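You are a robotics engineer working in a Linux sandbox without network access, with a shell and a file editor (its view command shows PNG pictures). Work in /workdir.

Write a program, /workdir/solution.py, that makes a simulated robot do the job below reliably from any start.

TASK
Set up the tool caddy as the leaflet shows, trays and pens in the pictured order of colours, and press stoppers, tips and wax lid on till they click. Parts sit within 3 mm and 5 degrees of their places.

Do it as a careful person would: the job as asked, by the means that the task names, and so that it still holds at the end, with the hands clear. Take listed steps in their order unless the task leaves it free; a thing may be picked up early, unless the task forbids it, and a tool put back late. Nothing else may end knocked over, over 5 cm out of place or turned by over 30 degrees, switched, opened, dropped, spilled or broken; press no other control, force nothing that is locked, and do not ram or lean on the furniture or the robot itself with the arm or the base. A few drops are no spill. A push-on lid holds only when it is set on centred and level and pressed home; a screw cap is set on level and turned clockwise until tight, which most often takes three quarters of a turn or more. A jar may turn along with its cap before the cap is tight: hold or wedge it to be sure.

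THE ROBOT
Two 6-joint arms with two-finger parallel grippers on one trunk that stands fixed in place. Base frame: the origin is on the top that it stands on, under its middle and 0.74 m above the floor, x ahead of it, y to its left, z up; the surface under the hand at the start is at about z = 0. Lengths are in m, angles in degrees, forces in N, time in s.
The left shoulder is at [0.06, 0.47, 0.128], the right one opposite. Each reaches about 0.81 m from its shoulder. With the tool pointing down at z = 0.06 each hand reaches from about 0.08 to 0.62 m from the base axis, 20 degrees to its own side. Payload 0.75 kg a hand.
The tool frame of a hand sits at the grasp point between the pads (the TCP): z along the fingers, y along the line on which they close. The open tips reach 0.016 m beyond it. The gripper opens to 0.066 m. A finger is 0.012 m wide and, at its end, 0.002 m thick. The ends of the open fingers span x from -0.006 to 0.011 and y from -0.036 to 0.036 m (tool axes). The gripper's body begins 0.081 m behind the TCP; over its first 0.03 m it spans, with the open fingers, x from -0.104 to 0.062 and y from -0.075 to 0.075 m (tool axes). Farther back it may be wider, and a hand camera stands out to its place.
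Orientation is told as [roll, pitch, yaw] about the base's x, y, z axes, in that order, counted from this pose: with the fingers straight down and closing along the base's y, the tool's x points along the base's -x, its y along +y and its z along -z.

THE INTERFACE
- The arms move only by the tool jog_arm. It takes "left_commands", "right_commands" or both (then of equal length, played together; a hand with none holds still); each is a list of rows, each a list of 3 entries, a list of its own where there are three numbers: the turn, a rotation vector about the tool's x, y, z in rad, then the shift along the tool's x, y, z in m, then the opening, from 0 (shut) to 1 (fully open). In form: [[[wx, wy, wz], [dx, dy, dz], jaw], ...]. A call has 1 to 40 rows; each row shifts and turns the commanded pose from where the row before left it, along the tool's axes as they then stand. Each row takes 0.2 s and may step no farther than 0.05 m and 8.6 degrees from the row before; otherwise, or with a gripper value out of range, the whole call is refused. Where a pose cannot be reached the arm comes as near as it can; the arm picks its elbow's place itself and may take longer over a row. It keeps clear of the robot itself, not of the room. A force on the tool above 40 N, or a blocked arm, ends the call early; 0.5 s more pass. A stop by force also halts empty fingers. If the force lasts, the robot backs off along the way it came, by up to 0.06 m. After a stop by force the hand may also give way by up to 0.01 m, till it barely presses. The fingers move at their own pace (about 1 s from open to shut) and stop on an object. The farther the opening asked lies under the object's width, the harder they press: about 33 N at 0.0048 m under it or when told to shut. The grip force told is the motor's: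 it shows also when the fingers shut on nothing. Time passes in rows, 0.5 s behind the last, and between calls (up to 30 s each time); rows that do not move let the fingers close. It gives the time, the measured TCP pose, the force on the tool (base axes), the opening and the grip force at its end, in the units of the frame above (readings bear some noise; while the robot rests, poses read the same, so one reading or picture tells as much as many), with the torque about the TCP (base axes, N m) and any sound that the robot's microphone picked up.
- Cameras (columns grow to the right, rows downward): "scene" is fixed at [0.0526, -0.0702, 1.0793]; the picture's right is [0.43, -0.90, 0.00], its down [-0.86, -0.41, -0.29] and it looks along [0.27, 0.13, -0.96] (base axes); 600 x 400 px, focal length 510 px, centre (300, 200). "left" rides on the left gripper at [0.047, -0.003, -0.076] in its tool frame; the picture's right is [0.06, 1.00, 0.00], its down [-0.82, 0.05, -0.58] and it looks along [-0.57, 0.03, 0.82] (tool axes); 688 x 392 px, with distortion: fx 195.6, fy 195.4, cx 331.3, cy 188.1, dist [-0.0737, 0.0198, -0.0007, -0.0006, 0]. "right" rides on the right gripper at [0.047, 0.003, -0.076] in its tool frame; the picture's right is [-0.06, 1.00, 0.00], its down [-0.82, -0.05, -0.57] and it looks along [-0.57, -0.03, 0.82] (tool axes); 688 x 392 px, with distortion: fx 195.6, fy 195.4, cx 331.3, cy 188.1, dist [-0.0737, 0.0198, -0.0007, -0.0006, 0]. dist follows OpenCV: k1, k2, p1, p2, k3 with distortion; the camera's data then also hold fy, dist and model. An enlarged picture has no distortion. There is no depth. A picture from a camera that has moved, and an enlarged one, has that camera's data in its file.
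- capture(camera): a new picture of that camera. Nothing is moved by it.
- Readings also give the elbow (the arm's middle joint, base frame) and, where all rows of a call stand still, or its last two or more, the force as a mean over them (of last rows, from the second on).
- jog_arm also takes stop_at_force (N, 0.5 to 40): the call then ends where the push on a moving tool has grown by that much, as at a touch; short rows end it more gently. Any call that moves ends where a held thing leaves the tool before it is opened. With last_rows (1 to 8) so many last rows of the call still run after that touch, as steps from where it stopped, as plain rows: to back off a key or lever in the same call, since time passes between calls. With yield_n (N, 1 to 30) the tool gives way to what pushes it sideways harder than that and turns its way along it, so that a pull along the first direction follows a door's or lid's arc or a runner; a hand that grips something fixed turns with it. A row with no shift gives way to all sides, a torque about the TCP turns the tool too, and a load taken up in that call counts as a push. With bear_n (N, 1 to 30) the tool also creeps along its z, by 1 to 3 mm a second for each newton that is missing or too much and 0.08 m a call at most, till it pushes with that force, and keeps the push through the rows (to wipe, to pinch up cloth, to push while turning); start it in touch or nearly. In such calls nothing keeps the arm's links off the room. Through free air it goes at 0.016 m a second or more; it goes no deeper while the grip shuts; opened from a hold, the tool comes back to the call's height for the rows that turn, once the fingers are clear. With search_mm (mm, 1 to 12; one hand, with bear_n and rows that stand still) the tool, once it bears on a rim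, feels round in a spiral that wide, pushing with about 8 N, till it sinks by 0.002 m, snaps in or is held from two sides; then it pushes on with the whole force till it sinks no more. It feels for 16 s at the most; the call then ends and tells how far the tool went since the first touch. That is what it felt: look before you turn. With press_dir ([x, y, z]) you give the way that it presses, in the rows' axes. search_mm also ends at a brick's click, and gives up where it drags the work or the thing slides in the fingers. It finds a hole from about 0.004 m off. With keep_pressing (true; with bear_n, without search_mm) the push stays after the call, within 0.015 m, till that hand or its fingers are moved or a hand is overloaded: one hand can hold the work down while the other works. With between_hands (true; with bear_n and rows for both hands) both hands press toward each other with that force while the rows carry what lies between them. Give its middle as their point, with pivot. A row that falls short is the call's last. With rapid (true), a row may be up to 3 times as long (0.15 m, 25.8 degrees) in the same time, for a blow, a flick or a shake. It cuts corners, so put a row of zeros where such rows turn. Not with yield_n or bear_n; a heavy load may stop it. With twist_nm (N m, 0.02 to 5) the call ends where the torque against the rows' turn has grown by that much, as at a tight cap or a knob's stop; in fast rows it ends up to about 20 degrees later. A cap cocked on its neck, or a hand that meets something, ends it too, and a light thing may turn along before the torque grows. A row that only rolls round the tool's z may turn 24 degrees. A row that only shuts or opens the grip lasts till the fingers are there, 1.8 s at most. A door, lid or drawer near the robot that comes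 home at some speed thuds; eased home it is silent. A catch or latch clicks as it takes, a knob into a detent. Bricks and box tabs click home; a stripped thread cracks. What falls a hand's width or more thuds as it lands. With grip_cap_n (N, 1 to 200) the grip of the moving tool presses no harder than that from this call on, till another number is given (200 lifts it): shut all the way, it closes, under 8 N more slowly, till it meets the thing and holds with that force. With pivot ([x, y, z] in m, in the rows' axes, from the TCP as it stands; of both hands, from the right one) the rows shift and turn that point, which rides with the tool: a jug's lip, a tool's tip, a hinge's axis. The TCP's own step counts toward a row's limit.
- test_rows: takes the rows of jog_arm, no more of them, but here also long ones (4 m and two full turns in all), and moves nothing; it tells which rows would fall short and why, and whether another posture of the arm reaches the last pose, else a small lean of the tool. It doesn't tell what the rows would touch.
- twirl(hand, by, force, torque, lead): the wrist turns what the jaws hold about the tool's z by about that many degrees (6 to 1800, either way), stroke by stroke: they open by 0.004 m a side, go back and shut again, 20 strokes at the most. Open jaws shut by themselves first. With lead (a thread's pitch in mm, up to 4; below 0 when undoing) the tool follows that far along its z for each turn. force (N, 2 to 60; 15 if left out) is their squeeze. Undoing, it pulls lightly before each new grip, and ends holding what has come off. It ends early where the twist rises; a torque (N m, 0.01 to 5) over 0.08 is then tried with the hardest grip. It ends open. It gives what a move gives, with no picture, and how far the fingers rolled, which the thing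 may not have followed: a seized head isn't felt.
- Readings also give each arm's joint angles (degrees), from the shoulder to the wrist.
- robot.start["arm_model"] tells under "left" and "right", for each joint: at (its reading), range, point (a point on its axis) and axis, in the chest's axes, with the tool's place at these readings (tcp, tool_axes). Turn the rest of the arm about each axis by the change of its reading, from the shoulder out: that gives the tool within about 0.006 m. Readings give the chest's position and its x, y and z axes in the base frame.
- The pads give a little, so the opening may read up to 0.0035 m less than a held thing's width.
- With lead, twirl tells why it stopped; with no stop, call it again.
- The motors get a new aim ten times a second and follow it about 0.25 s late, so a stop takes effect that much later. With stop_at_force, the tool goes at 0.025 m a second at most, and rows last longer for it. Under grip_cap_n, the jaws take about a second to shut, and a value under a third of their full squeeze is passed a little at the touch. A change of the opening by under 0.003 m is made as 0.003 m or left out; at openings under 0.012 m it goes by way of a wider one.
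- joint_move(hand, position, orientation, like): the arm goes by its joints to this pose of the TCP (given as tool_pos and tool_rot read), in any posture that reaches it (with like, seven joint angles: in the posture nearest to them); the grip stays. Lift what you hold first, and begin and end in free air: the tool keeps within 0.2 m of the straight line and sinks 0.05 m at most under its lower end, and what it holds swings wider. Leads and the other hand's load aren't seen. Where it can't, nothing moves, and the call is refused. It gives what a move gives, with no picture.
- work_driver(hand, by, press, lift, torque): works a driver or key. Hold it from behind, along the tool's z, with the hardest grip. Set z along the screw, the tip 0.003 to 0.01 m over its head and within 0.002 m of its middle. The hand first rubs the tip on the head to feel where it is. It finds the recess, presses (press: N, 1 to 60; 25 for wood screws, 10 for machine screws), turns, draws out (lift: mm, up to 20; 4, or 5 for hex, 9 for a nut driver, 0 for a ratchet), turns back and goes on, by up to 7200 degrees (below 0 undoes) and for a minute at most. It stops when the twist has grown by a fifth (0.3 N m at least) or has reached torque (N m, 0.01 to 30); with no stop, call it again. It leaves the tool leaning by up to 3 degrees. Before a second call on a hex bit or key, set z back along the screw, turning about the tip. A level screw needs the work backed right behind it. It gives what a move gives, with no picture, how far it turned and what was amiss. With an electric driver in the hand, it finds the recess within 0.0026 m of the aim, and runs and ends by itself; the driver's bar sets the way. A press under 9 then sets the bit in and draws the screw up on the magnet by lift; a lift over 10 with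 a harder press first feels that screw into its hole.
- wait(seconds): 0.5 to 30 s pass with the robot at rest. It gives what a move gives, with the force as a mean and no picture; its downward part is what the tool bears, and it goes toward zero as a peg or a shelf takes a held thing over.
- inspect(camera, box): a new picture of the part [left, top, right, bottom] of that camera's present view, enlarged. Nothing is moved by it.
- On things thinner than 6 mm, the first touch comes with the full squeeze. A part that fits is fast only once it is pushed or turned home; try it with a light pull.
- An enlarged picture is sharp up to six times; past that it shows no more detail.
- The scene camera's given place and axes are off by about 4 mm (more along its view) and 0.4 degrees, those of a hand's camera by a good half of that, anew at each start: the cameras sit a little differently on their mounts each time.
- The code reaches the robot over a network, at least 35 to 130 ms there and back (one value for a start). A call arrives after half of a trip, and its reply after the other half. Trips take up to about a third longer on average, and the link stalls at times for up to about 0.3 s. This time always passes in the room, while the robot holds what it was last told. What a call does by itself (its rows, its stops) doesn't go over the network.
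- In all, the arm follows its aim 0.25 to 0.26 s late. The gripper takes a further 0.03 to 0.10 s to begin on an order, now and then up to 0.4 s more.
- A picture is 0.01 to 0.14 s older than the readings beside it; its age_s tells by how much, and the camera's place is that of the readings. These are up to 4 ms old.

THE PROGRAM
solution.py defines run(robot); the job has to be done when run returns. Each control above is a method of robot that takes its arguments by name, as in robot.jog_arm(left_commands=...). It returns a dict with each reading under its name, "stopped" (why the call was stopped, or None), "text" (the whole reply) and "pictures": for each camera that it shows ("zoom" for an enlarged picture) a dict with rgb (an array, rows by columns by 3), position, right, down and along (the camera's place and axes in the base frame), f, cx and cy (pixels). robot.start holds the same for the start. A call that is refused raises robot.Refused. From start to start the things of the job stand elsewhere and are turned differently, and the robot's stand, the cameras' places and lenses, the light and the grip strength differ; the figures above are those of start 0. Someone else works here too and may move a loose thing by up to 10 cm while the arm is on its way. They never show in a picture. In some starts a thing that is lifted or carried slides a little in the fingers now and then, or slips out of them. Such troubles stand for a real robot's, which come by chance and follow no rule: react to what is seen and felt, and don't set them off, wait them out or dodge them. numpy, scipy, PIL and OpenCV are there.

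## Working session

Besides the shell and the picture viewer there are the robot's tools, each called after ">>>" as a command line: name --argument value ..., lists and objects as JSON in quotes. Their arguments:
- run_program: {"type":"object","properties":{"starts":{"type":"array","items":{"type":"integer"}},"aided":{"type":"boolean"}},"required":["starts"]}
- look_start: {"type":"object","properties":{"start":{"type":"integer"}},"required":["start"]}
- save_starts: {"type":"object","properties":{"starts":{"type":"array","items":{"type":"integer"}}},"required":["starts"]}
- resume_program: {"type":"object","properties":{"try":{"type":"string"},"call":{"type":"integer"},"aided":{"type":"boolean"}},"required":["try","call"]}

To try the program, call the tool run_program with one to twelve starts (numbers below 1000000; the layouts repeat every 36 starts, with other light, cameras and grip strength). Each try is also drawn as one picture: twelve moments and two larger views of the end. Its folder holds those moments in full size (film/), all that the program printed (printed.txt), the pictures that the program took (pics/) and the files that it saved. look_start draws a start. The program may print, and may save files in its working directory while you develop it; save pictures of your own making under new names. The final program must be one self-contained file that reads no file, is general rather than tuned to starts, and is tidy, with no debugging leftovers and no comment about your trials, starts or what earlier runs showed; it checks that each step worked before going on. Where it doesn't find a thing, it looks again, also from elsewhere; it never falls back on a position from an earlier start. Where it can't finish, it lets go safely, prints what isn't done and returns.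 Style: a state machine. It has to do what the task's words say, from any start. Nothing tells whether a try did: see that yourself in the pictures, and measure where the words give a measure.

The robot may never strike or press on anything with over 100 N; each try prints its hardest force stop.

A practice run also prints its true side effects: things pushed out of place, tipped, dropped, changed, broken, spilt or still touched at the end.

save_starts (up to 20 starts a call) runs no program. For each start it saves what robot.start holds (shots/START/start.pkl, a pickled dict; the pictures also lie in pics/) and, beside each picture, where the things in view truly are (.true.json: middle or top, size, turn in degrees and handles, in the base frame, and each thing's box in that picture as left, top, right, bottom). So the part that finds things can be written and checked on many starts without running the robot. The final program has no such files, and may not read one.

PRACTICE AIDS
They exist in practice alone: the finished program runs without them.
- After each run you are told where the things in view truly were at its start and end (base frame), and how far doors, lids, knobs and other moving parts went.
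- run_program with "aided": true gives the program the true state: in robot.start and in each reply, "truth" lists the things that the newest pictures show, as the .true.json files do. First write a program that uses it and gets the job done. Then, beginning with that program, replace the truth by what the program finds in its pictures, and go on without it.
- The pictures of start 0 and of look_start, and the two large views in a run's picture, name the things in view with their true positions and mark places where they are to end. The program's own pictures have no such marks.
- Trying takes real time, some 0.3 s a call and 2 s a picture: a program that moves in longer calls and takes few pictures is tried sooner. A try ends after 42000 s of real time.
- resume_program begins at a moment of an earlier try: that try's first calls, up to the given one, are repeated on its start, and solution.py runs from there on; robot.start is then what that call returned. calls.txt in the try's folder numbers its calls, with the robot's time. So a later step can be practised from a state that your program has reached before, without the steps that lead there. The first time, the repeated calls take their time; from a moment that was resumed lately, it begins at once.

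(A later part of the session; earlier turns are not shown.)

```bash
cd /workdir; grep -n -B16 -A25 "SETBACK" runs/032_start25/trace.txt | cut -c1-170; cat src/arm.py
```

```text
104-    . miss [0.4 0.9 0.3] [-0.1 -0.2 -0.0] force [4.4 -9.4 -0.5]
105-    . miss [0.2 0.7 0.6] [0.3 0.1 -0.0] force [4.7 -9.5 3.6]
106-[130 t=258 cpu=45] check white tray
107-    . fit 058_caddy 0.94 [0.2 -0.4 -0.3][0.3 -0.7 0.1]
108-    . fit 058_seated-white-tray 0.96 [-0.2 -0.7 -0.1][-0.0 0.0 -0.1]
109-[132 t=261 cpu=45] choose 
110-[132 t=261 cpu=45] locate pink tray
111-    . examine pink tray 59 2.15/0.93 1.92/0.92
112-    . fit 059_examine-pink-tray 0.93 [-0.1 -0.2 0.2][-0.1 0.0 0.2]
113-[134 t=263 cpu=45] plan 
114-    . plan left True 45.20 [-0.5 0.0 -0.9] [-0.5 0.0 -0.9]
115-[134 t=263 cpu=46] pick 
116-    . fit 060_lying-pink-tray 0.90 [0.7 0.4 0.2][0.1 -0.2 -0.0]
117-    . settle [0.5 -0.8 -0.4]
118-    . settle [0.6 0.3 -0.0]
119-    . width 32.90 0.10
120:    SETBACK pink tray the fingers didn't close on it at take:116 < pick:129 call 140
121-[140 t=276 cpu=46] recover 
122-[140 t=276 cpu=46] choose 
123-[140 t=276 cpu=46] locate pink tray
124-    . examine pink tray 61 1.24/0.34
125-    . examine pink tray 62 2.20/0.98 1.33/0.42
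126-    . fit 062_examine-pink-tray 0.98 [42.9 38.8 -0.4][-0.1 -0.4 -0.8]
127-    . examine pink tray 63 2.15/0.95 1.95/0.95
128-    . fit 063_examine-pink-tray 0.95 [-0.0 -0.7 0.3][-0.2 0.6 -0.1]
129-[146 t=285 cpu=47] plan 
130-    . plan left True 45.20 [-0.0 0.0 -1.0] [-0.0 0.0 -1.0]
131-[146 t=285 cpu=47] pick 
132-    . fit 064_lying-pink-tray 0.97 [0.1 0.0 0.0][0.2 -0.1 0.0]
133-    . settle [0.0 1.3 -0.1]
134-    . settle [-0.6 0.5 -0.7]
135-    . width 43.90 26.90
136-    . fit 065_held-pink-tray 0.95 [-0.1 0.0 0.0][-0.1 -0.1 -0.1]
137-[154 t=296 cpu=47] carry 
138-[155 t=301 cpu=48] align 
139-    . fit 066_held-pink-tray 0.95 [0.0 0.0 0.1][0.0 0.0 0.0]
140-    . fit 067_caddy 0.95 [0.5 0.3 0.2][0.0 -0.0 0.3]
141-    . fit 068_caddy 0.79 [-0.1 0.0 0.2][-0.2 0.4 0.0]
142-[158 t=301 cpu=48] insert pink tray
143-    . settle [0.1 0.2 -0.7]
144-    . miss [-0.4 -4.1 6.3] [-8.2 -0.0 0.1] force [0.0 0.1 4.0]
145-    . miss [-0.0 -0.2 5.3] [-7.1 0.0 0.1] force [0.0 1.1 1.9]
from parts import *

# ---------------------------------------------------------------- the arms

FULL_OPENING = 0.066
RESERVE = 4 * RAD


class Setback(Exception):
    """A step did not work; the job looks again and goes on from there."""


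class Arm:
    """One arm with its hand camera: calibrated kinematics and moves that allow for friction."""

    # Prior spreads: the stand's shift and turn, the joints' zeros, the camera's shift and turn.
    SPREAD = np.r_[0.006, 0.006, 0.002, np.array([0.3, 0.3, 0.3, 1.5, 0.4, 0.5, 2.5, 2.5, 2.5]) * RAD,
                   [0.003] * 3, [0.25 * RAD] * 3]
    STIFFNESS = np.array([200.0, 280.0, 330.0, 70.0, 95.0, 30.0])

    def __init__(self, robot, name):
        start = robot.start
        self.robot, self.name = robot, name
        self.chain = Chain(start["arm_model"][name], start["chest position"])
        self.note(start)
        self.aim, self.bias, self.jaw = self.q.copy(), np.zeros(6), 1.0
        self.optics = {k: v for k, v in start["pictures"][name].items() if k != "rgb"}
        self.size = np.array(start["pictures"][name]["rgb"].shape[1::-1])
        self.drawn_mount = inv(self.chain.forward(self.q)) @ camera_of(self.optics)
        self.calibrate(np.zeros(len(self.SPREAD)))
        self.grey = self.thing = self.hold = self.goal = None
        self.clicks, self.push, self.astray = 0, 0.0, False
        self.parking = self.solve(pose(TOOL_DOWN, [0.3, self.chain.shoulder[1], 0.3]))

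    # Kinematics

    def calibrate(self, errors):
        self.errors = errors
        shoulder = pose(None, self.chain.shoulder)
        self.stand = nudged(shoulder, errors[:6]) @ inv(shoulder)
        self.zeros = errors[6:12]
        self.mount = nudged(self.drawn_mount, errors[12:])

    def tool(self, q=None):
        """The true pose of the tool at these joint readings."""
        return self.stand @ self.chain.forward((self.q if q is None else q) + self.zeros)

    def camera(self, q=None):
        return self.tool(q) @ self.mount

    def solve(self, T, reserve=RESERVE):
        """Joint readings for a true tool pose; None within reserve of a joint's end or of a singular posture."""
        q = self.chain.solve(inv(self.stand) @ T)
        if q is None:
            return None
        q = q - self.zeros
        left = min(self.chain.margin(q) - 2 * RAD, q[2] - 24 * RAD, q[4] - 8 * RAD, 146 * RAD - abs(q[3]))
        return q if left > reserve else None

    def line(self, start, goal, step=0.01, rows=1):
        """Joint readings along a straight move of the tool; None if it leaves the reach."""
        distance, angle = gap(start, goal)
        count = max(rows, math.ceil(distance / step), math.ceil(angle / (3 * RAD)))
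        path = [self.solve(blend(start, goal, (k + 1) / count), 0) for k in range(count)]
        if any(q is None for q in path) or np.abs(np.diff(path, axis=0)).max(initial=0) > 0.6:
            return None
        return path

    # Friction

    def play(self, q):
        """Where each joint rests against its aim under gravity, and half its dead band."""
        axes, points, T = self.chain.frames(q)
        torque = np.zeros(6)
        for weight, at, last in ((7.8, 0.3 * points[1] + 0.7 * points[2], 2),
                                 (7.4, (points[2] + points[3]) / 2, 3),
                                 (8.3, apply(T, [-0.018, 0, -0.115]), 6)):
            torque[:last] -= weight * np.cross(axes, at - points)[:last, 2]
        sag = np.array([0, 0.22, 0.4, -0.05, -0.04, 0]) + np.array([0, 0.153, 0, 0.6, 0.6, 0.5]) * torque
        band = np.array([0.13, 0.5 + 0.08 * abs(torque[1]), 0.42, 0.15, 0.22, 0.14])
        return sag * RAD, band * RAD

    def lead(self):
        """How far each aim lies ahead of its joint."""
        return self.aim - self.q + self.play(self.q)[0] - self.bias

    # Commands

    def fuse(self, reading):
        """The joint angles that agree best with their own readings and with a reading of the tool."""
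        T = self.chain.forward(self.joints)
        miss = np.r_[reading[:3, 3] - T[:3, 3], rotvec(reading[:3, :3] @ T[:3, :3].T)]
        J = self.chain.jacobian(self.joints)
        noise = spread(0.00012, 0.12)
        return self.joints + np.linalg.solve(J.T @ noise @ J + np.eye(6) / (0.04 * RAD) ** 2, J.T @ noise @ miss)

    def note(self, reply):
        self.joints = np.array(reply[self.name + "_joint angles"])[Chain.USED] * RAD
        self.q = self.fuse(pose(from_rpy(reply[self.name + "_tool_rot"]), reply[self.name + "_tool_pos"]))
        self.width = reply[self.name + "_grip_width"]
        self.force = np.array(reply.get(self.name + "_mean force") or reply[self.name + "_wrist_force"])
        self.reply = reply

    def reset(self, q):
        """Goes to q by the joints, after which the arm's aim is known again."""
        T = self.chain.forward(q)
        self.note(self.robot.joint_move(hand=self.name, position=T[:3, 3].tolist(), orientation=to_rpy(T),
                                        like=np.insert(q / RAD, 2, 0.0).tolist()))
        self.aim, self.bias, self.push, self.astray = q.copy(), np.zeros(6), 0.0, False

    def regain(self):
        """After a call that was cut short: lifts the tool clear and makes the arm's aim known again."""
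        self.aim, self.push, self.astray = self.q.copy(), 0.0, False
        tool = self.tool()
        for way in (Z, -tool[:3, 2]):
            path = self.line(tool, shifted(tool, 0.03 * way))
            if path:
                self.follow(path, free=False)
                break
        self.reset(self.q)

    def send(self, aims, opening=None):
        """Plays joint aims as rows."""
        self.jaw = self.jaw if opening is None else float(np.clip(opening / FULL_OPENING, 0, 1))
        rows, at, before = [], self.chain.forward(self.aim), self.aim
        for aim in aims:
            count = int(np.abs(aim - before).max() / (10 * RAD))
            while True:
                count += 1
                marks = [self.chain.forward(before + (aim - before) * k / count) for k in range(count + 1)]
                if (np.max([gap(a, b) for a, b in zip(marks, marks[1:])], 0) < (0.045, 8 * RAD)).all():
                    break
            for mark in marks[1:]:
                step = offset_of(at, mark).round(4)
                rows.append([step[3:].tolist(), step[:3].tolist(), self.jaw])
                at = nudged(at, step)
            before = aim
        self.astray = True
        for first in range(0, len(rows), 40):
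            self.note(self.robot.jog_arm(**{self.name + "_commands": rows[first:first + 40]}))
            self.clicks += any(line.startswith("heard") and ("click" in line or "snap" in line)
                               for line in self.reply["text"].splitlines())
            trace_sound(self.reply)
            if self.reply["stopped"] or "out of reach" in self.reply["text"]:
                raise Setback(self.reply["stopped"] or "the arm fell short")
        self.aim, self.astray = before, False

    def follow(self, path, opening=None, free=True, push=0.0):
        """Takes the joints along a path, each led through its dead band first; push is added to their aims."""
        lead, start = self.lead() - self.push, self.q
        aims, before, run = [], start, np.zeros(6)
        for q in path:
            move = q - before
            sag, band = self.play(q)
            way = np.sign(move)
            least = band * np.where(np.abs(run + move) > 1.0 * RAD, 1.0, 0.9)
            wanted = np.where(np.abs(move) > 0.015 * RAD, way * np.clip(way * lead, least, band + 0.3 * RAD),
                              np.clip(lead, -0.8 * band, 0.8 * band))
            if not aims and np.abs(wanted - lead).max() > 0.2 * RAD:
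                aims.append(start - self.play(start)[0] + self.bias + lead + 0.8 * (wanted - lead) + self.push)
            aims.append(q - sag + self.bias + wanted + push)
            run = np.where(run * move >= 0, run + move, move)
            lead, before = wanted, q
        self.push = push
        self.send(aims, opening)
        trace_move(self, start, path[-1], free)
        if free:
            slid = np.abs(run) - np.sign(run) * (before - self.q) > 1.0 * RAD
            self.bias += 0.25 * np.where(slid, self.lead() - np.sign(run) * self.play(self.q)[1], 0)

    def move(self, *poses, step=0.01, rows=3, opening=None, free=True):
        """Takes the tool along straight lines through these poses."""
        path, at = [], self.tool() if free else self.goal
        for T in poses:
            piece = self.line(at, T, step, rows)
            if piece is None:
                raise Setback("a straight move is out of reach")
            path, at = path + piece, T
        self.goal = at
        self.follow(path, opening, free)

    def settle(self, T, point, tolerance):
        """Moves until a point of the tool is where pose T has it, within tolerance sideways and twice that in height."""
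        for tries in range(12):
            self.move(T)
            miss = apply(self.tool(), point) - apply(T, point)
            trace("settle", miss * 1000)
            if np.linalg.norm(miss * [1, 1, 0.5]) < tolerance + 0.00007 * tries:
                break

    def grip(self, opening):
        self.send([self.aim], opening)

    def bear(self, T, point, force):
        """Heads for a pose, pushing with a force (base axes) at a point of the tool."""
        q = self.solve(T, 0)
        if q is None:
            raise Setback("a push is out of reach")
        axes, points, tool = self.chain.frames(self.q + self.zeros)
        self.goal = T
        self.follow([q] * 4, free=False, push=np.cross(axes, apply(tool, point) - points) @ force / self.STIFFNESS)

    def ease(self):
        """Takes all push off the tool, where it stands."""
        self.push, self.goal = 0.0, self.tool()
        self.send([self.q - self.play(self.q)[0] + self.bias] * 2)

    # Pictures

    def aimed(self, eye, target, up):
        """The tool pose that puts the camera at eye, with the target in the part of its view above the fingers."""
        along = unit(np.subtract(target, eye))
        right = unit(np.cross(along, up))
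        return pose(np.c_[right, np.cross(along, right), along] @ rx(-27 * RAD), eye) @ inv(self.mount)

    def look(self, points=None, most=6.0):
        """An enlarged picture that holds these points (base frame), or the whole view."""
        low, high = np.zeros(2), self.size.astype(float)
        if points is not None:
            C = apply(inv(self.camera()), points)
            xy = np.clip(C[:, :2] / np.maximum(C[:, 2:], 0.01), -2, 2)
            square = np.minimum((xy ** 2).sum(1, keepdims=True), 4)
            k1, k2 = self.optics["dist"][:2]
            uv = xy * (1 + k1 * square + k2 * square ** 2) * self.optics["f"] + [self.optics["cx"], self.optics["cy"]]
            uv = np.clip(uv, 0, self.size)
            half = self.size * max(0.5 / most, (np.ptp(uv, axis=0) / self.size).max() / 2)
            middle = np.clip((uv.min(0) + uv.max(0)) / 2, half, self.size - half)
            low, high = middle - half, middle + half
        return self.zoom(np.r_[low, high])

    def zoom(self, box):
        picture = self.robot.inspect(camera=self.name, box=[int(round(b)) for b in box])["pictures"]["zoom"]
        q = self.fuse(camera_of(picture) @ inv(self.drawn_mount))
        view = View(picture, self.camera(q))
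        view.arm, view.q, view.opening = self, q, self.width
        view.held = [(self.thing.kind.shape, self.tool(q) @ self.hold)] if self.thing else []
        trace_view(view)
        return view
```

>>> run_program --starts '[33,34,35,0,1,2,7,26,39,40,41,42]'

```text
start 33: the program ran to its end; ended at 980 s after 627 calls; force stops 0; side effects: none; picture: runs/033_start33/film.png
truly, at the start (base frame, m): tool caddy middle [0.33, -0.02, 0.017], turned -90.0 degrees; spouted tray middle [0.525, 0.274, 0.009], turned -17.0 degrees; spouted tray middle [0.399, 0.174, 0.009], turned -111.0 degrees; spouted tray middle [0.146, 0.206, 0.009], turned -32.0 degrees; spouted tray middle [0.249, 0.414, 0.009], turned -42.0 degrees; resin pen middle [0.216, -0.369, 0.019], turned -56.0 degrees; resin pen middle [0.16, -0.288, 0.019], turned -56.0 degrees; resin pen middle [0.188, -0.329, 0.019], turned -56.0 degrees; wax pot middle [0.162, 0.032, 0.011], turned -168.0 degrees; spout stopper middle [0.21, -0.003, 0.005], turned 7.0 degrees; spout stopper middle [0.448, -0.026, 0.005], turned -125.0 degrees; spout stopper middle [0.402, 0.375, 0.005], turned -115.0 degrees; spout stopper middle [0.338, 0.425, 0.005], turned 49.0 degrees; placer tip middle [0.404, -0.221, 0.007], turned 161.0 degrees; placer tip middle [0.3, -0.332, 0.007], turned 19.0 degrees; placer tip middle [0.422, -0.423, 0.007], turned 1.0 degrees
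truly, at the end (base frame, m): tool caddy middle [0.33, -0.02, 0.017], turned -90.0 degrees; spouted tray middle [0.304, 0.077, 0.021], turned -90.0 degrees; spouted tray middle [0.305, 0.012, 0.021], turned -90.0 degrees; spouted tray middle [0.304, -0.053, 0.021], turned -90.0 degrees; spouted tray middle [0.305, -0.116, 0.021], turned -90.0 degrees; resin pen middle [0.388, 0.076, 0.068], turned 115.0 degrees; resin pen middle [0.388, 0.016, 0.068], turned -180.0 degrees; resin pen middle [0.388, -0.044, 0.068], turned 91.0 degrees; wax pot middle [0.389, -0.116, 0.023], turned -135.0 degrees; spout stopper middle [0.342, 0.012, 0.029], turned 90.0 degrees; spout stopper middle [0.341, 0.077, 0.029], turned 90.0 degrees; spout stopper middle [0.342, -0.115, 0.029], turned 90.0 degrees; spout stopper middle [0.341, -0.053, 0.029], turned 90.0 degrees; placer tip middle [0.388, 0.016, 0.129], turned -89.0 degrees; placer tip middle [0.388, -0.043, 0.129], turned -90.0 degrees; placer tip middle [0.388, 0.076, 0.129], turned -90.0 degrees
The caddy is set up.

start 34: the program ran to its end; ended at 912 s after 562 calls; force stops 0; side effects: none; picture: runs/033_start34/film.png
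truly, at the start (base frame, m): tool caddy middle [0.329, -0.013, 0.017], turned -95.0 degrees; spouted tray middle [0.126, 0.055, 0.009], turned -175.0 degrees; spouted tray middle [0.406, 0.17, 0.009], turned -94.0 degrees; spouted tray middle [0.51, 0.304, 0.009], turned -33.0 degrees; spouted tray middle [0.15, 0.204, 0.009], turned 166.0 degrees; resin pen middle [0.341, -0.385, 0.019], turned -83.0 degrees; resin pen middle [0.33, -0.288, 0.019], turned -83.0 degrees; resin pen middle [0.336, -0.337, 0.019], turned -83.0 degrees; wax pot middle [0.147, -0.179, 0.011], turned 123.0 degrees; spout stopper middle [0.358, 0.402, 0.005], turned 174.0 degrees; spout stopper middle [0.262, 0.199, 0.005], turned 65.0 degrees; spout stopper middle [0.281, 0.355, 0.005], turned -121.0 degrees; spout stopper middle [0.385, 0.242, 0.005], turned -161.0 degrees; placer tip middle [0.207, -0.098, 0.007], turned -20.0 degrees; placer tip middle [0.377, -0.439, 0.007], turned 92.0 degrees; placer tip middle [0.449, -0.327, 0.007], turned -7.0 degrees
truly, at the end (base frame, m): tool caddy middle [0.328, -0.012, 0.017], turned -95.0 degrees; spouted tray middle [0.31, 0.086, 0.021], turned -95.0 degrees; spouted tray middle [0.306, 0.021, 0.021], turned -95.0 degrees; spouted tray middle [0.301, -0.042, 0.021], turned -95.0 degrees; spouted tray middle [0.294, -0.106, 0.021], turned -95.0 degrees; resin pen middle [0.394, 0.079, 0.068], turned 91.0 degrees; resin pen middle [0.389, 0.019, 0.068], turned -146.0 degrees; resin pen middle [0.385, -0.041, 0.068], turned 92.0 degrees; wax pot middle [0.379, -0.112, 0.023], turned -137.0 degrees; spout stopper middle [0.338, -0.045, 0.029], turned 85.0 degrees; spout stopper middle [0.331, -0.109, 0.029], turned 86.0 degrees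; spout stopper middle [0.343, 0.018, 0.029], turned 85.0 degrees; spout stopper middle [0.347, 0.083, 0.029], turned 85.0 degrees; placer tip middle [0.385, -0.041, 0.129], turned -94.0 degrees; placer tip middle [0.394, 0.079, 0.129], turned -96.0 degrees; placer tip middle [0.389, 0.019, 0.129], turned -93.0 degrees
green tray: it has moved
The caddy is set up.

start 35: the program ran to its end; ended at 925 s after 562 calls; force stops 0; side effects: none; picture: runs/033_start35/film.png
truly, at the start (base frame, m): tool caddy middle [0.33, -0.02, 0.017], turned -90.0 degrees; spouted tray middle [0.341, 0.37, 0.009], turned 22.0 degrees; spouted tray middle [0.549, 0.23, 0.009], turned -25.0 degrees; spouted tray middle [0.467, 0.365, 0.009], turned -150.0 degrees; spouted tray middle [0.418, 0.256, 0.009], turned 112.0 degrees; resin pen middle [0.312, -0.418, 0.019], turned -94.0 degrees; resin pen middle [0.32, -0.321, 0.019], turned -94.0 degrees; resin pen middle [0.316, -0.37, 0.019], turned -94.0 degrees; wax pot middle [0.337, -0.215, 0.011], turned 34.0 degrees; spout stopper middle [0.288, 0.16, 0.005], turned 13.0 degrees; spout stopper middle [0.246, 0.261, 0.005], turned 137.0 degrees; spout stopper middle [0.353, 0.14, 0.005], turned -49.0 degrees; spout stopper middle [0.104, 0.102, 0.005], turned 68.0 degrees; placer tip middle [0.169, -0.049, 0.007], turned 169.0 degrees; placer tip middle [0.46, -0.347, 0.007], turned -121.0 degrees; placer tip middle [0.181, -0.244, 0.007], turned 38.0 degrees
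truly, at the end (base frame, m): tool caddy middle [0.332, -0.02, 0.017], turned -91.0 degrees; spouted tray middle [0.307, 0.076, 0.021], turned -91.0 degrees; spouted tray middle [0.307, 0.012, 0.021], turned -91.0 degrees; spouted tray middle [0.306, -0.052, 0.021], turned -91.0 degrees; spouted tray middle [0.304, -0.116, 0.021], turned -91.0 degrees; resin pen middle [0.391, 0.075, 0.068], turned 114.0 degrees; resin pen middle [0.39, 0.015, 0.068], turned 97.0 degrees; resin pen middle [0.39, -0.045, 0.068], turned 52.0 degrees; wax pot middle [0.389, -0.116, 0.023], turned -1.0 degrees; spout stopper middle [0.344, 0.075, 0.029], turned 90.0 degrees; spout stopper middle [0.341, -0.117, 0.029], turned 89.0 degrees; spout stopper middle [0.344, 0.011, 0.029], turned 89.0 degrees; spout stopper middle [0.343, -0.053, 0.029], turned 89.0 degrees; placer tip middle [0.39, 0.015, 0.129], turned 89.0 degrees; placer tip middle [0.391, 0.075, 0.129], turned -92.0 degrees; placer tip middle [0.39, -0.044, 0.129], turned -91.0 degrees
stopper of the green tray: it has moved
The caddy is set up.

start 0: the program ran to its end; ended at 930 s after 569 calls; force stops 0; side effects: none; picture: runs/033_start0/film.png
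truly, at the start (base frame, m): tool caddy middle [0.334, 0.005, 0.017], turned -91.0 degrees; spouted tray middle [0.258, 0.269, 0.009], turned 154.0 degrees; spouted tray middle [0.12, 0.113, 0.009], turned -9.0 degrees; spouted tray middle [0.379, 0.41, 0.009], turned 52.0 degrees; spouted tray middle [0.469, 0.205, 0.009], turned 5.0 degrees; resin pen middle [0.252, -0.351, 0.019], turned -80.0 degrees; resin pen middle [0.236, -0.255, 0.019], turned -80.0 degrees; resin pen middle [0.244, -0.304, 0.019], turned -80.0 degrees; wax pot middle [0.193, -0.163, 0.011], turned 42.0 degrees; spout stopper middle [0.385, 0.303, 0.005], turned 79.0 degrees; spout stopper middle [0.155, 0.299, 0.005], turned -133.0 degrees; spout stopper middle [0.546, 0.283, 0.005], turned -39.0 degrees; spout stopper middle [0.395, 0.175, 0.005], turned 30.0 degrees; placer tip middle [0.362, -0.171, 0.007], turned 131.0 degrees; placer tip middle [0.355, -0.292, 0.007], turned -114.0 degrees; placer tip middle [0.359, -0.443, 0.007], turned 107.0 degrees
truly, at the end (base frame, m): tool caddy middle [0.335, 0.005, 0.017], turned -91.0 degrees; spouted tray middle [0.312, 0.102, 0.021], turned -91.0 degrees; spouted tray middle [0.31, 0.038, 0.021], turned -92.0 degrees; spouted tray middle [0.308, -0.026, 0.021], turned -92.0 degrees; spouted tray middle [0.307, -0.09, 0.021], turned -91.0 degrees; resin pen middle [0.395, 0.1, 0.068], turned 96.0 degrees; resin pen middle [0.393, 0.04, 0.068], turned 96.0 degrees; resin pen middle [0.392, -0.02, 0.068], turned 65.0 degrees; wax pot middle [0.391, -0.092, 0.023], turned -104.0 degrees; spout stopper middle [0.345, -0.027, 0.029], turned 89.0 degrees; spout stopper middle [0.349, 0.101, 0.029], turned 89.0 degrees; spout stopper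 middle [0.347, 0.037, 0.029], turned 89.0 degrees; spout stopper middle [0.344, -0.09, 0.029], turned 89.0 degrees; placer tip middle [0.393, 0.041, 0.129], turned -92.0 degrees; placer tip middle [0.392, -0.02, 0.13], turned -92.0 degrees; placer tip middle [0.395, 0.1, 0.129], turned -92.0 degrees
pink tray: it has moved
The caddy is set up.

start 1: the program ran to its end; ended at 1013 s after 617 calls; force stops 0; side effects: none; picture: runs/033_start1/film.png
truly, at the start (base frame, m): tool caddy middle [0.377, -0.056, 0.017], turned -99.0 degrees; spouted tray middle [0.231, 0.185, 0.009], turned -145.0 degrees; spouted tray middle [0.16, 0.319, 0.009], turned -149.0 degrees; spouted tray middle [0.38, 0.291, 0.009], turned 156.0 degrees; spouted tray middle [0.146, -0.025, 0.009], turned 82.0 degrees; resin pen middle [0.222, -0.356, 0.019], turned -52.0 degrees; resin pen middle [0.162, -0.28, 0.019], turned -52.0 degrees; resin pen middle [0.192, -0.319, 0.019], turned -52.0 degrees; wax pot middle [0.13, -0.106, 0.011], turned 152.0 degrees; spout stopper middle [0.446, 0.366, 0.005], turned -164.0 degrees; spout stopper middle [0.417, 0.209, 0.005], turned 31.0 degrees; spout stopper middle [0.31, 0.244, 0.005], turned 169.0 degrees; spout stopper middle [0.356, 0.144, 0.005], turned 145.0 degrees; placer tip middle [0.21, -0.108, 0.007], turned -48.0 degrees; placer tip middle [0.372, -0.427, 0.007], turned -1.0 degrees; placer tip middle [0.349, -0.294, 0.007], turned -134.0 degrees
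truly, at the end (base frame, m): tool caddy middle [0.377, -0.056, 0.017], turned -99.0 degrees; spouted tray middle [0.367, 0.042, 0.021], turned -99.0 degrees; spouted tray middle [0.356, -0.021, 0.021], turned -99.0 degrees; spouted tray middle [0.347, -0.084, 0.021], turned -100.0 degrees; spouted tray middle [0.337, -0.147, 0.021], turned -99.0 degrees; resin pen middle [0.45, 0.029, 0.068], turned 100.0 degrees; resin pen middle [0.44, -0.03, 0.068], turned 71.0 degrees; resin pen middle [0.431, -0.09, 0.068], turned 59.0 degrees; wax pot middle [0.419, -0.161, 0.023], turned -14.0 degrees; spout stopper middle [0.373, -0.153, 0.029], turned 81.0 degrees; spout stopper middle [0.393, -0.026, 0.029], turned 81.0 degrees; spout stopper middle [0.383, -0.09, 0.029], turned 81.0 degrees; spout stopper middle [0.404, 0.036, 0.029], turned 81.0 degrees; placer tip middle [0.431, -0.09, 0.129], turned -100.0 degrees; placer tip middle [0.45, 0.029, 0.129], turned -100.0 degrees; placer tip middle [0.44, -0.029, 0.129], turned -99.0 degrees
pink tray: it has moved
The caddy is set up.

start 2: the program ran to its end; ended at 943 s after 601 calls; force stops 0; side effects: none; picture: runs/033_start2/film.png
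truly, at the start (base frame, m): tool caddy middle [0.349, -0.027, 0.017], turned -92.0 degrees; spouted tray middle [0.382, 0.427, 0.009], turned -54.0 degrees; spouted tray middle [0.219, 0.173, 0.009], turned 8.0 degrees; spouted tray middle [0.626, 0.252, 0.009], turned 124.0 degrees; spouted tray middle [0.172, 0.042, 0.009], turned -85.0 degrees; resin pen middle [0.242, -0.365, 0.019], turned -89.0 degrees; resin pen middle [0.24, -0.267, 0.019], turned -89.0 degrees; resin pen middle [0.241, -0.317, 0.019], turned -89.0 degrees; wax pot middle [0.196, -0.169, 0.011], turned -74.0 degrees; spout stopper middle [0.473, 0.225, 0.005], turned 123.0 degrees; spout stopper middle [0.295, 0.273, 0.005], turned 56.0 degrees; spout stopper middle [0.297, 0.369, 0.005], turned 62.0 degrees; spout stopper middle [0.403, 0.156, 0.005], turned -137.0 degrees; placer tip middle [0.47, -0.004, 0.007], turned -161.0 degrees; placer tip middle [0.421, -0.272, 0.007], turned -159.0 degrees; wax pot lid middle [0.449, -0.21, 0.006], turned -147.0 degrees
truly, at the end (base frame, m): tool caddy middle [0.349, -0.027, 0.017], turned -92.0 degrees; spouted tray middle [0.327, 0.07, 0.021], turned -92.0 degrees; spouted tray middle [0.325, 0.006, 0.021], turned -92.0 degrees; spouted tray middle [0.323, -0.058, 0.021], turned -92.0 degrees; spouted tray middle [0.321, -0.121, 0.021], turned -92.0 degrees; resin pen middle [0.411, 0.067, 0.068], turned 88.0 degrees; resin pen middle [0.408, 0.008, 0.068], turned 94.0 degrees; resin pen middle [0.406, -0.053, 0.068], turned 96.0 degrees; wax pot middle [0.404, -0.124, 0.023], turned 178.0 degrees; spout stopper middle [0.364, 0.069, 0.029], turned 88.0 degrees; spout stopper middle [0.36, -0.059, 0.029], turned 88.0 degrees; spout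 stopper middle [0.362, 0.005, 0.029], turned 88.0 degrees; spout stopper middle [0.358, -0.122, 0.029], turned 88.0 degrees; placer tip middle [0.406, -0.053, 0.129], turned -92.0 degrees; placer tip middle [0.409, 0.008, 0.129], turned -93.0 degrees; placer tip middle [0.411, 0.067, 0.129], turned -91.0 degrees
The caddy is set up.

start 7: the program ran to its end; ended at 1102 s after 706 calls; force stops 0; side effects: none; picture: runs/033_start7/film.png
truly, at the start (base frame, m): tool caddy middle [0.258, 0.087, 0.017], turned 28.0 degrees; spouted tray middle [0.466, 0.097, 0.009], turned -176.0 degrees; spouted tray middle [0.369, 0.547, 0.009], turned 93.0 degrees; spouted tray middle [0.59, 0.363, 0.009], turned 173.0 degrees; spouted tray middle [0.195, 0.327, 0.009], turned 93.0 degrees; resin pen middle [0.283, -0.238, 0.019], turned -101.0 degrees; resin pen middle [0.301, -0.142, 0.019], turned -101.0 degrees; resin pen middle [0.292, -0.191, 0.019], turned -101.0 degrees; wax pot middle [0.464, -0.075, 0.011], turned -80.0 degrees; spout stopper middle [0.395, 0.284, 0.005], turned -49.0 degrees; spout stopper middle [0.456, 0.256, 0.005], turned -161.0 degrees; spout stopper middle [0.489, 0.384, 0.005], turned -138.0 degrees; spout stopper middle [0.335, 0.425, 0.005], turned 22.0 degrees; placer tip middle [0.477, 0.002, 0.007], turned 58.0 degrees; placer tip middle [0.198, -0.175, 0.007], turned 131.0 degrees; placer tip middle [0.447, -0.163, 0.007], turned 40.0 degrees
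truly, at the end (base frame, m): tool caddy middle [0.258, 0.088, 0.017], turned 28.0 degrees; spouted tray middle [0.184, 0.019, 0.021], turned 28.0 degrees; spouted tray middle [0.241, 0.049, 0.021], turned 27.0 degrees; spouted tray middle [0.298, 0.079, 0.021], turned 27.0 degrees; spouted tray middle [0.355, 0.108, 0.021], turned 28.0 degrees; resin pen middle [0.145, 0.094, 0.068], turned -152.0 degrees; resin pen middle [0.2, 0.123, 0.068], turned -129.0 degrees; resin pen middle [0.252, 0.15, 0.068], turned -166.0 degrees; wax pot middle [0.315, 0.184, 0.023], turned -4.0 degrees; spout stopper middle [0.281, 0.112, 0.029], turned -153.0 degrees; spout stopper middle [0.224, 0.082, 0.029], turned -153.0 degrees; spout stopper middle [0.167, 0.052, 0.029], turned -152.0 degrees; spout stopper middle [0.338, 0.141, 0.029], turned -152.0 degrees; placer tip middle [0.145, 0.094, 0.129], turned -158.0 degrees; placer tip middle [0.199, 0.122, 0.129], turned 31.0 degrees; placer tip middle [0.252, 0.15, 0.129], turned 23.0 degrees
The caddy is set up.

start 26: the program ran to its end; ended at 1078 s after 652 calls; force stops 0; side effects: none; picture: runs/033_start26/film.png
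truly, at the start (base frame, m): tool caddy middle [0.33, -0.02, 0.017], turned -90.0 degrees; spouted tray middle [0.242, 0.435, 0.009], turned -62.0 degrees; spouted tray middle [0.371, 0.165, 0.009], turned -88.0 degrees; spouted tray middle [0.182, 0.284, 0.009], turned 60.0 degrees; spouted tray middle [0.37, 0.297, 0.009], turned 92.0 degrees; resin pen middle [0.306, -0.329, 0.019], turned -109.0 degrees; resin pen middle [0.339, -0.237, 0.019], turned -109.0 degrees; resin pen middle [0.322, -0.284, 0.019], turned -109.0 degrees; wax pot middle [0.179, -0.113, 0.011], turned -179.0 degrees; spout stopper middle [0.499, 0.272, 0.005], turned -128.0 degrees; spout stopper middle [0.617, 0.297, 0.005], turned -105.0 degrees; spout stopper middle [0.212, 0.175, 0.005], turned 101.0 degrees; spout stopper middle [0.448, 0.375, 0.005], turned 74.0 degrees; placer tip middle [0.446, -0.043, 0.007], turned 177.0 degrees; placer tip middle [0.228, -0.434, 0.007], turned -164.0 degrees; placer tip middle [0.49, -0.245, 0.007], turned 79.0 degrees
truly, at the end (base frame, m): tool caddy middle [0.33, -0.02, 0.017], turned -90.0 degrees; spouted tray middle [0.304, 0.076, 0.021], turned -90.0 degrees; spouted tray middle [0.305, 0.013, 0.021], turned -90.0 degrees; spouted tray middle [0.304, -0.051, 0.021], turned -90.0 degrees; spouted tray middle [0.305, -0.116, 0.021], turned -90.0 degrees; resin pen middle [0.388, 0.077, 0.068], turned 98.0 degrees; resin pen middle [0.388, 0.016, 0.068], turned 81.0 degrees; resin pen middle [0.388, -0.044, 0.068], turned 95.0 degrees; wax pot middle [0.388, -0.116, 0.023], turned 154.0 degrees; spout stopper middle [0.341, -0.051, 0.029], turned 90.0 degrees; spout stopper middle [0.341, 0.076, 0.029], turned 90.0 degrees; spout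 stopper middle [0.342, 0.012, 0.029], turned 90.0 degrees; spout stopper middle [0.342, -0.116, 0.029], turned 90.0 degrees; placer tip middle [0.388, -0.044, 0.129], turned -90.0 degrees; placer tip middle [0.388, 0.016, 0.129], turned 90.0 degrees; placer tip middle [0.388, 0.077, 0.129], turned -89.0 degrees
wax pot: it has moved
The caddy is set up.

start 39: the program ran to its end; ended at 1098 s after 664 calls; force stops 0; side effects: none; picture: runs/033_start39/film.png
truly, at the start (base frame, m): tool caddy middle [0.226, -0.001, 0.017], turned 165.0 degrees; spouted tray middle [0.232, 0.266, 0.009], turned 126.0 degrees; spouted tray middle [0.374, 0.442, 0.009], turned 18.0 degrees; spouted tray middle [0.231, 0.411, 0.009], turned -35.0 degrees; spouted tray middle [0.374, 0.18, 0.009], turned 63.0 degrees; resin pen middle [0.264, -0.363, 0.019], turned -60.0 degrees; resin pen middle [0.216, -0.278, 0.019], turned -60.0 degrees; resin pen middle [0.24, -0.321, 0.019], turned -60.0 degrees; wax pot middle [0.435, -0.066, 0.011], turned -177.0 degrees; spout stopper middle [0.653, 0.159, 0.005], turned -53.0 degrees; spout stopper middle [0.421, 0.089, 0.005], turned 77.0 degrees; spout stopper middle [0.584, 0.316, 0.005], turned 75.0 degrees; spout stopper middle [0.519, 0.313, 0.005], turned 34.0 degrees; placer tip middle [0.338, -0.166, 0.007], turned 146.0 degrees; placer tip middle [0.415, -0.416, 0.007], turned -138.0 degrees; placer tip middle [0.497, -0.376, 0.007], turned -83.0 degrees
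truly, at the end (base frame, m): tool caddy middle [0.226, -0.001, 0.017], turned 165.0 degrees; spouted tray middle [0.325, -0.001, 0.021], turned 165.0 degrees; spouted tray middle [0.263, 0.016, 0.021], turned 164.0 degrees; spouted tray middle [0.201, 0.032, 0.021], turned 164.0 degrees; spouted tray middle [0.14, 0.048, 0.021], turned 164.0 degrees; resin pen middle [0.303, -0.082, 0.068], turned -109.0 degrees; resin pen middle [0.245, -0.067, 0.068], turned 98.0 degrees; resin pen middle [0.187, -0.051, 0.068], turned 96.0 degrees; wax pot middle [0.118, -0.032, 0.023], turned 85.0 degrees; spout stopper middle [0.13, 0.013, 0.029], turned -16.0 degrees; spout stopper middle [0.191, -0.003, 0.029], turned -15.0 degrees; spout stopper middle [0.315, -0.037, 0.029], turned -15.0 degrees; spout stopper middle [0.253, -0.02, 0.029], turned -16.0 degrees; placer tip middle [0.245, -0.067, 0.129], turned -15.0 degrees; placer tip middle [0.187, -0.051, 0.129], turned 164.0 degrees; placer tip middle [0.303, -0.082, 0.129], turned -16.0 degrees
The caddy is set up.

start 40: the program ran to its end; ended at 939 s after 583 calls; force stops 0; side effects: none; picture: runs/033_start40/film.png
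truly, at the start (base frame, m): tool caddy middle [0.314, -0.059, 0.017], turned -90.0 degrees; spouted tray middle [0.4, 0.244, 0.009], turned 52.0 degrees; spouted tray middle [0.283, 0.277, 0.009], turned 132.0 degrees; spouted tray middle [0.406, 0.356, 0.009], turned -162.0 degrees; spouted tray middle [0.158, 0.17, 0.009], turned -85.0 degrees; resin pen middle [0.417, -0.404, 0.019], turned -63.0 degrees; resin pen middle [0.373, -0.317, 0.019], turned -63.0 degrees; resin pen middle [0.396, -0.361, 0.019], turned -63.0 degrees; wax pot middle [0.443, -0.185, 0.011], turned -20.0 degrees; spout stopper middle [0.336, 0.41, 0.005], turned -13.0 degrees; spout stopper middle [0.219, 0.422, 0.005], turned -119.0 degrees; spout stopper middle [0.408, 0.148, 0.005], turned -10.0 degrees; spout stopper middle [0.548, 0.33, 0.005], turned 37.0 degrees; placer tip middle [0.177, -0.198, 0.007], turned 97.0 degrees; placer tip middle [0.229, -0.331, 0.007], turned -93.0 degrees; placer tip middle [0.266, -0.292, 0.007], turned 77.0 degrees
truly, at the end (base frame, m): tool caddy middle [0.314, -0.059, 0.017], turned -90.0 degrees; spouted tray middle [0.289, 0.037, 0.021], turned -90.0 degrees; spouted tray middle [0.289, -0.026, 0.021], turned -91.0 degrees; spouted tray middle [0.288, -0.09, 0.021], turned -91.0 degrees; spouted tray middle [0.288, -0.154, 0.021], turned -91.0 degrees; resin pen middle [0.373, 0.037, 0.068], turned 83.0 degrees; resin pen middle [0.372, -0.023, 0.068], turned 81.0 degrees; resin pen middle [0.372, -0.083, 0.068], turned 97.0 degrees; wax pot middle [0.372, -0.155, 0.023], turned -128.0 degrees; spout stopper middle [0.325, -0.091, 0.029], turned 89.0 degrees; spout stopper middle [0.326, -0.027, 0.029], turned 89.0 degrees; spout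 stopper middle [0.325, -0.155, 0.029], turned 90.0 degrees; spout stopper middle [0.326, 0.037, 0.029], turned 90.0 degrees; placer tip middle [0.372, -0.083, 0.129], turned -91.0 degrees; placer tip middle [0.373, 0.037, 0.129], turned 90.0 degrees; placer tip middle [0.372, -0.023, 0.13], turned -91.0 degrees
The caddy is set up.

start 41: the program ran to its end; ended at 1066 s after 695 calls; force stops 0; side effects: none; picture: runs/033_start41/film.png
truly, at the start (base frame, m): tool caddy middle [0.241, 0.197, 0.017], turned 1.0 degrees; spouted tray middle [0.23, 0.511, 0.009], turned -115.0 degrees; spouted tray middle [0.395, 0.51, 0.009], turned -6.0 degrees; spouted tray middle [0.463, 0.608, 0.009], turned 106.0 degrees; spouted tray middle [0.03, 0.27, 0.009], turned 175.0 degrees; resin pen middle [0.239, -0.12, 0.019], turned -102.0 degrees; resin pen middle [0.26, -0.024, 0.019], turned -102.0 degrees; resin pen middle [0.249, -0.073, 0.019], turned -102.0 degrees; wax pot middle [0.4, 0.072, 0.011], turned 0.0 degrees; spout stopper middle [0.276, 0.416, 0.005], turned -124.0 degrees; spout stopper middle [0.37, 0.704, 0.005], turned -179.0 degrees; spout stopper middle [0.205, 0.385, 0.005], turned 51.0 degrees; placer tip middle [0.341, 0.333, 0.007], turned -120.0 degrees; placer tip middle [0.334, -0.175, 0.007], turned 175.0 degrees; placer tip middle [0.466, -0.158, 0.007], turned 17.0 degrees; wax pot lid middle [0.295, 0.049, 0.006], turned -42.0 degrees
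truly, at the end (base frame, m): tool caddy middle [0.241, 0.197, 0.017], turned 1.0 degrees; spouted tray middle [0.146, 0.169, 0.021], turned 1.0 degrees; spouted tray middle [0.211, 0.17, 0.021], turned 1.0 degrees; spouted tray middle [0.274, 0.172, 0.021], turned 1.0 degrees; spouted tray middle [0.338, 0.174, 0.021], turned 1.0 degrees; resin pen middle [0.145, 0.254, 0.068], turned -110.0 degrees; resin pen middle [0.204, 0.255, 0.068], turned -124.0 degrees; resin pen middle [0.264, 0.256, 0.068], turned -140.0 degrees; wax pot middle [0.336, 0.258, 0.023], turned 28.0 degrees; spout stopper middle [0.274, 0.209, 0.029], turned -179.0 degrees; spout stopper middle [0.146, 0.206, 0.029], turned -179.0 degrees; spout stopper middle [0.338, 0.211, 0.029], turned -179.0 degrees; spout stopper middle [0.21, 0.207, 0.029], turned 1.0 degrees; placer tip middle [0.145, 0.254, 0.129], turned 2.0 degrees; placer tip middle [0.204, 0.255, 0.129], turned 1.0 degrees; placer tip middle [0.265, 0.256, 0.129], turned 2.0 degrees
white tray: it has moved
The caddy is set up.

start 42: the program ran to its end; ended at 1125 s after 682 calls; force stops 0; side effects: none; picture: runs/033_start42/film.png
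truly, at the start (base frame, m): tool caddy middle [0.312, 0.035, 0.017], turned -11.0 degrees; spouted tray middle [0.285, 0.214, 0.009], turned 172.0 degrees; spouted tray middle [0.432, 0.211, 0.009], turned 174.0 degrees; spouted tray middle [0.312, 0.363, 0.009], turned -34.0 degrees; spouted tray middle [0.087, 0.159, 0.009], turned 132.0 degrees; resin pen middle [0.379, -0.352, 0.019], turned -104.0 degrees; resin pen middle [0.402, -0.257, 0.019], turned -104.0 degrees; resin pen middle [0.39, -0.305, 0.019], turned -104.0 degrees; wax pot middle [0.121, -0.078, 0.011], turned 154.0 degrees; spout stopper middle [0.351, 0.225, 0.005], turned 101.0 degrees; spout stopper middle [0.355, 0.177, 0.005], turned -2.0 degrees; spout stopper middle [0.418, 0.355, 0.005], turned -55.0 degrees; spout stopper middle [0.203, 0.369, 0.005], turned -78.0 degrees; placer tip middle [0.263, -0.103, 0.007], turned -49.0 degrees; placer tip middle [0.166, -0.187, 0.007], turned 154.0 degrees; placer tip middle [0.49, -0.297, 0.007], turned 69.0 degrees
truly, at the end (base frame, m): tool caddy middle [0.312, 0.035, 0.017], turned -11.0 degrees; spouted tray middle [0.212, 0.027, 0.021], turned -11.0 degrees; spouted tray middle [0.275, 0.015, 0.021], turned -11.0 degrees; spouted tray middle [0.338, 0.002, 0.021], turned -11.0 degrees; spouted tray middle [0.401, -0.01, 0.021], turned -11.0 degrees; resin pen middle [0.228, 0.11, 0.068], turned 100.0 degrees; resin pen middle [0.288, 0.099, 0.068], turned -138.0 degrees; resin pen middle [0.346, 0.087, 0.068], turned -169.0 degrees; wax pot middle [0.418, 0.073, 0.023], turned 146.0 degrees; spout stopper middle [0.345, 0.039, 0.029], turned -11.0 degrees; spout stopper middle [0.219, 0.063, 0.029], turned -11.0 degrees;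 spout stopper middle [0.282, 0.052, 0.029], turned -11.0 degrees; spout stopper middle [0.408, 0.027, 0.029], turned -12.0 degrees; placer tip middle [0.346, 0.087, 0.129], turned -10.0 degrees; placer tip middle [0.288, 0.099, 0.129], turned -11.0 degrees; placer tip middle [0.228, 0.11, 0.129], turned -11.0 degrees
stopper of the white tray: it has moved
The caddy is set up.
```

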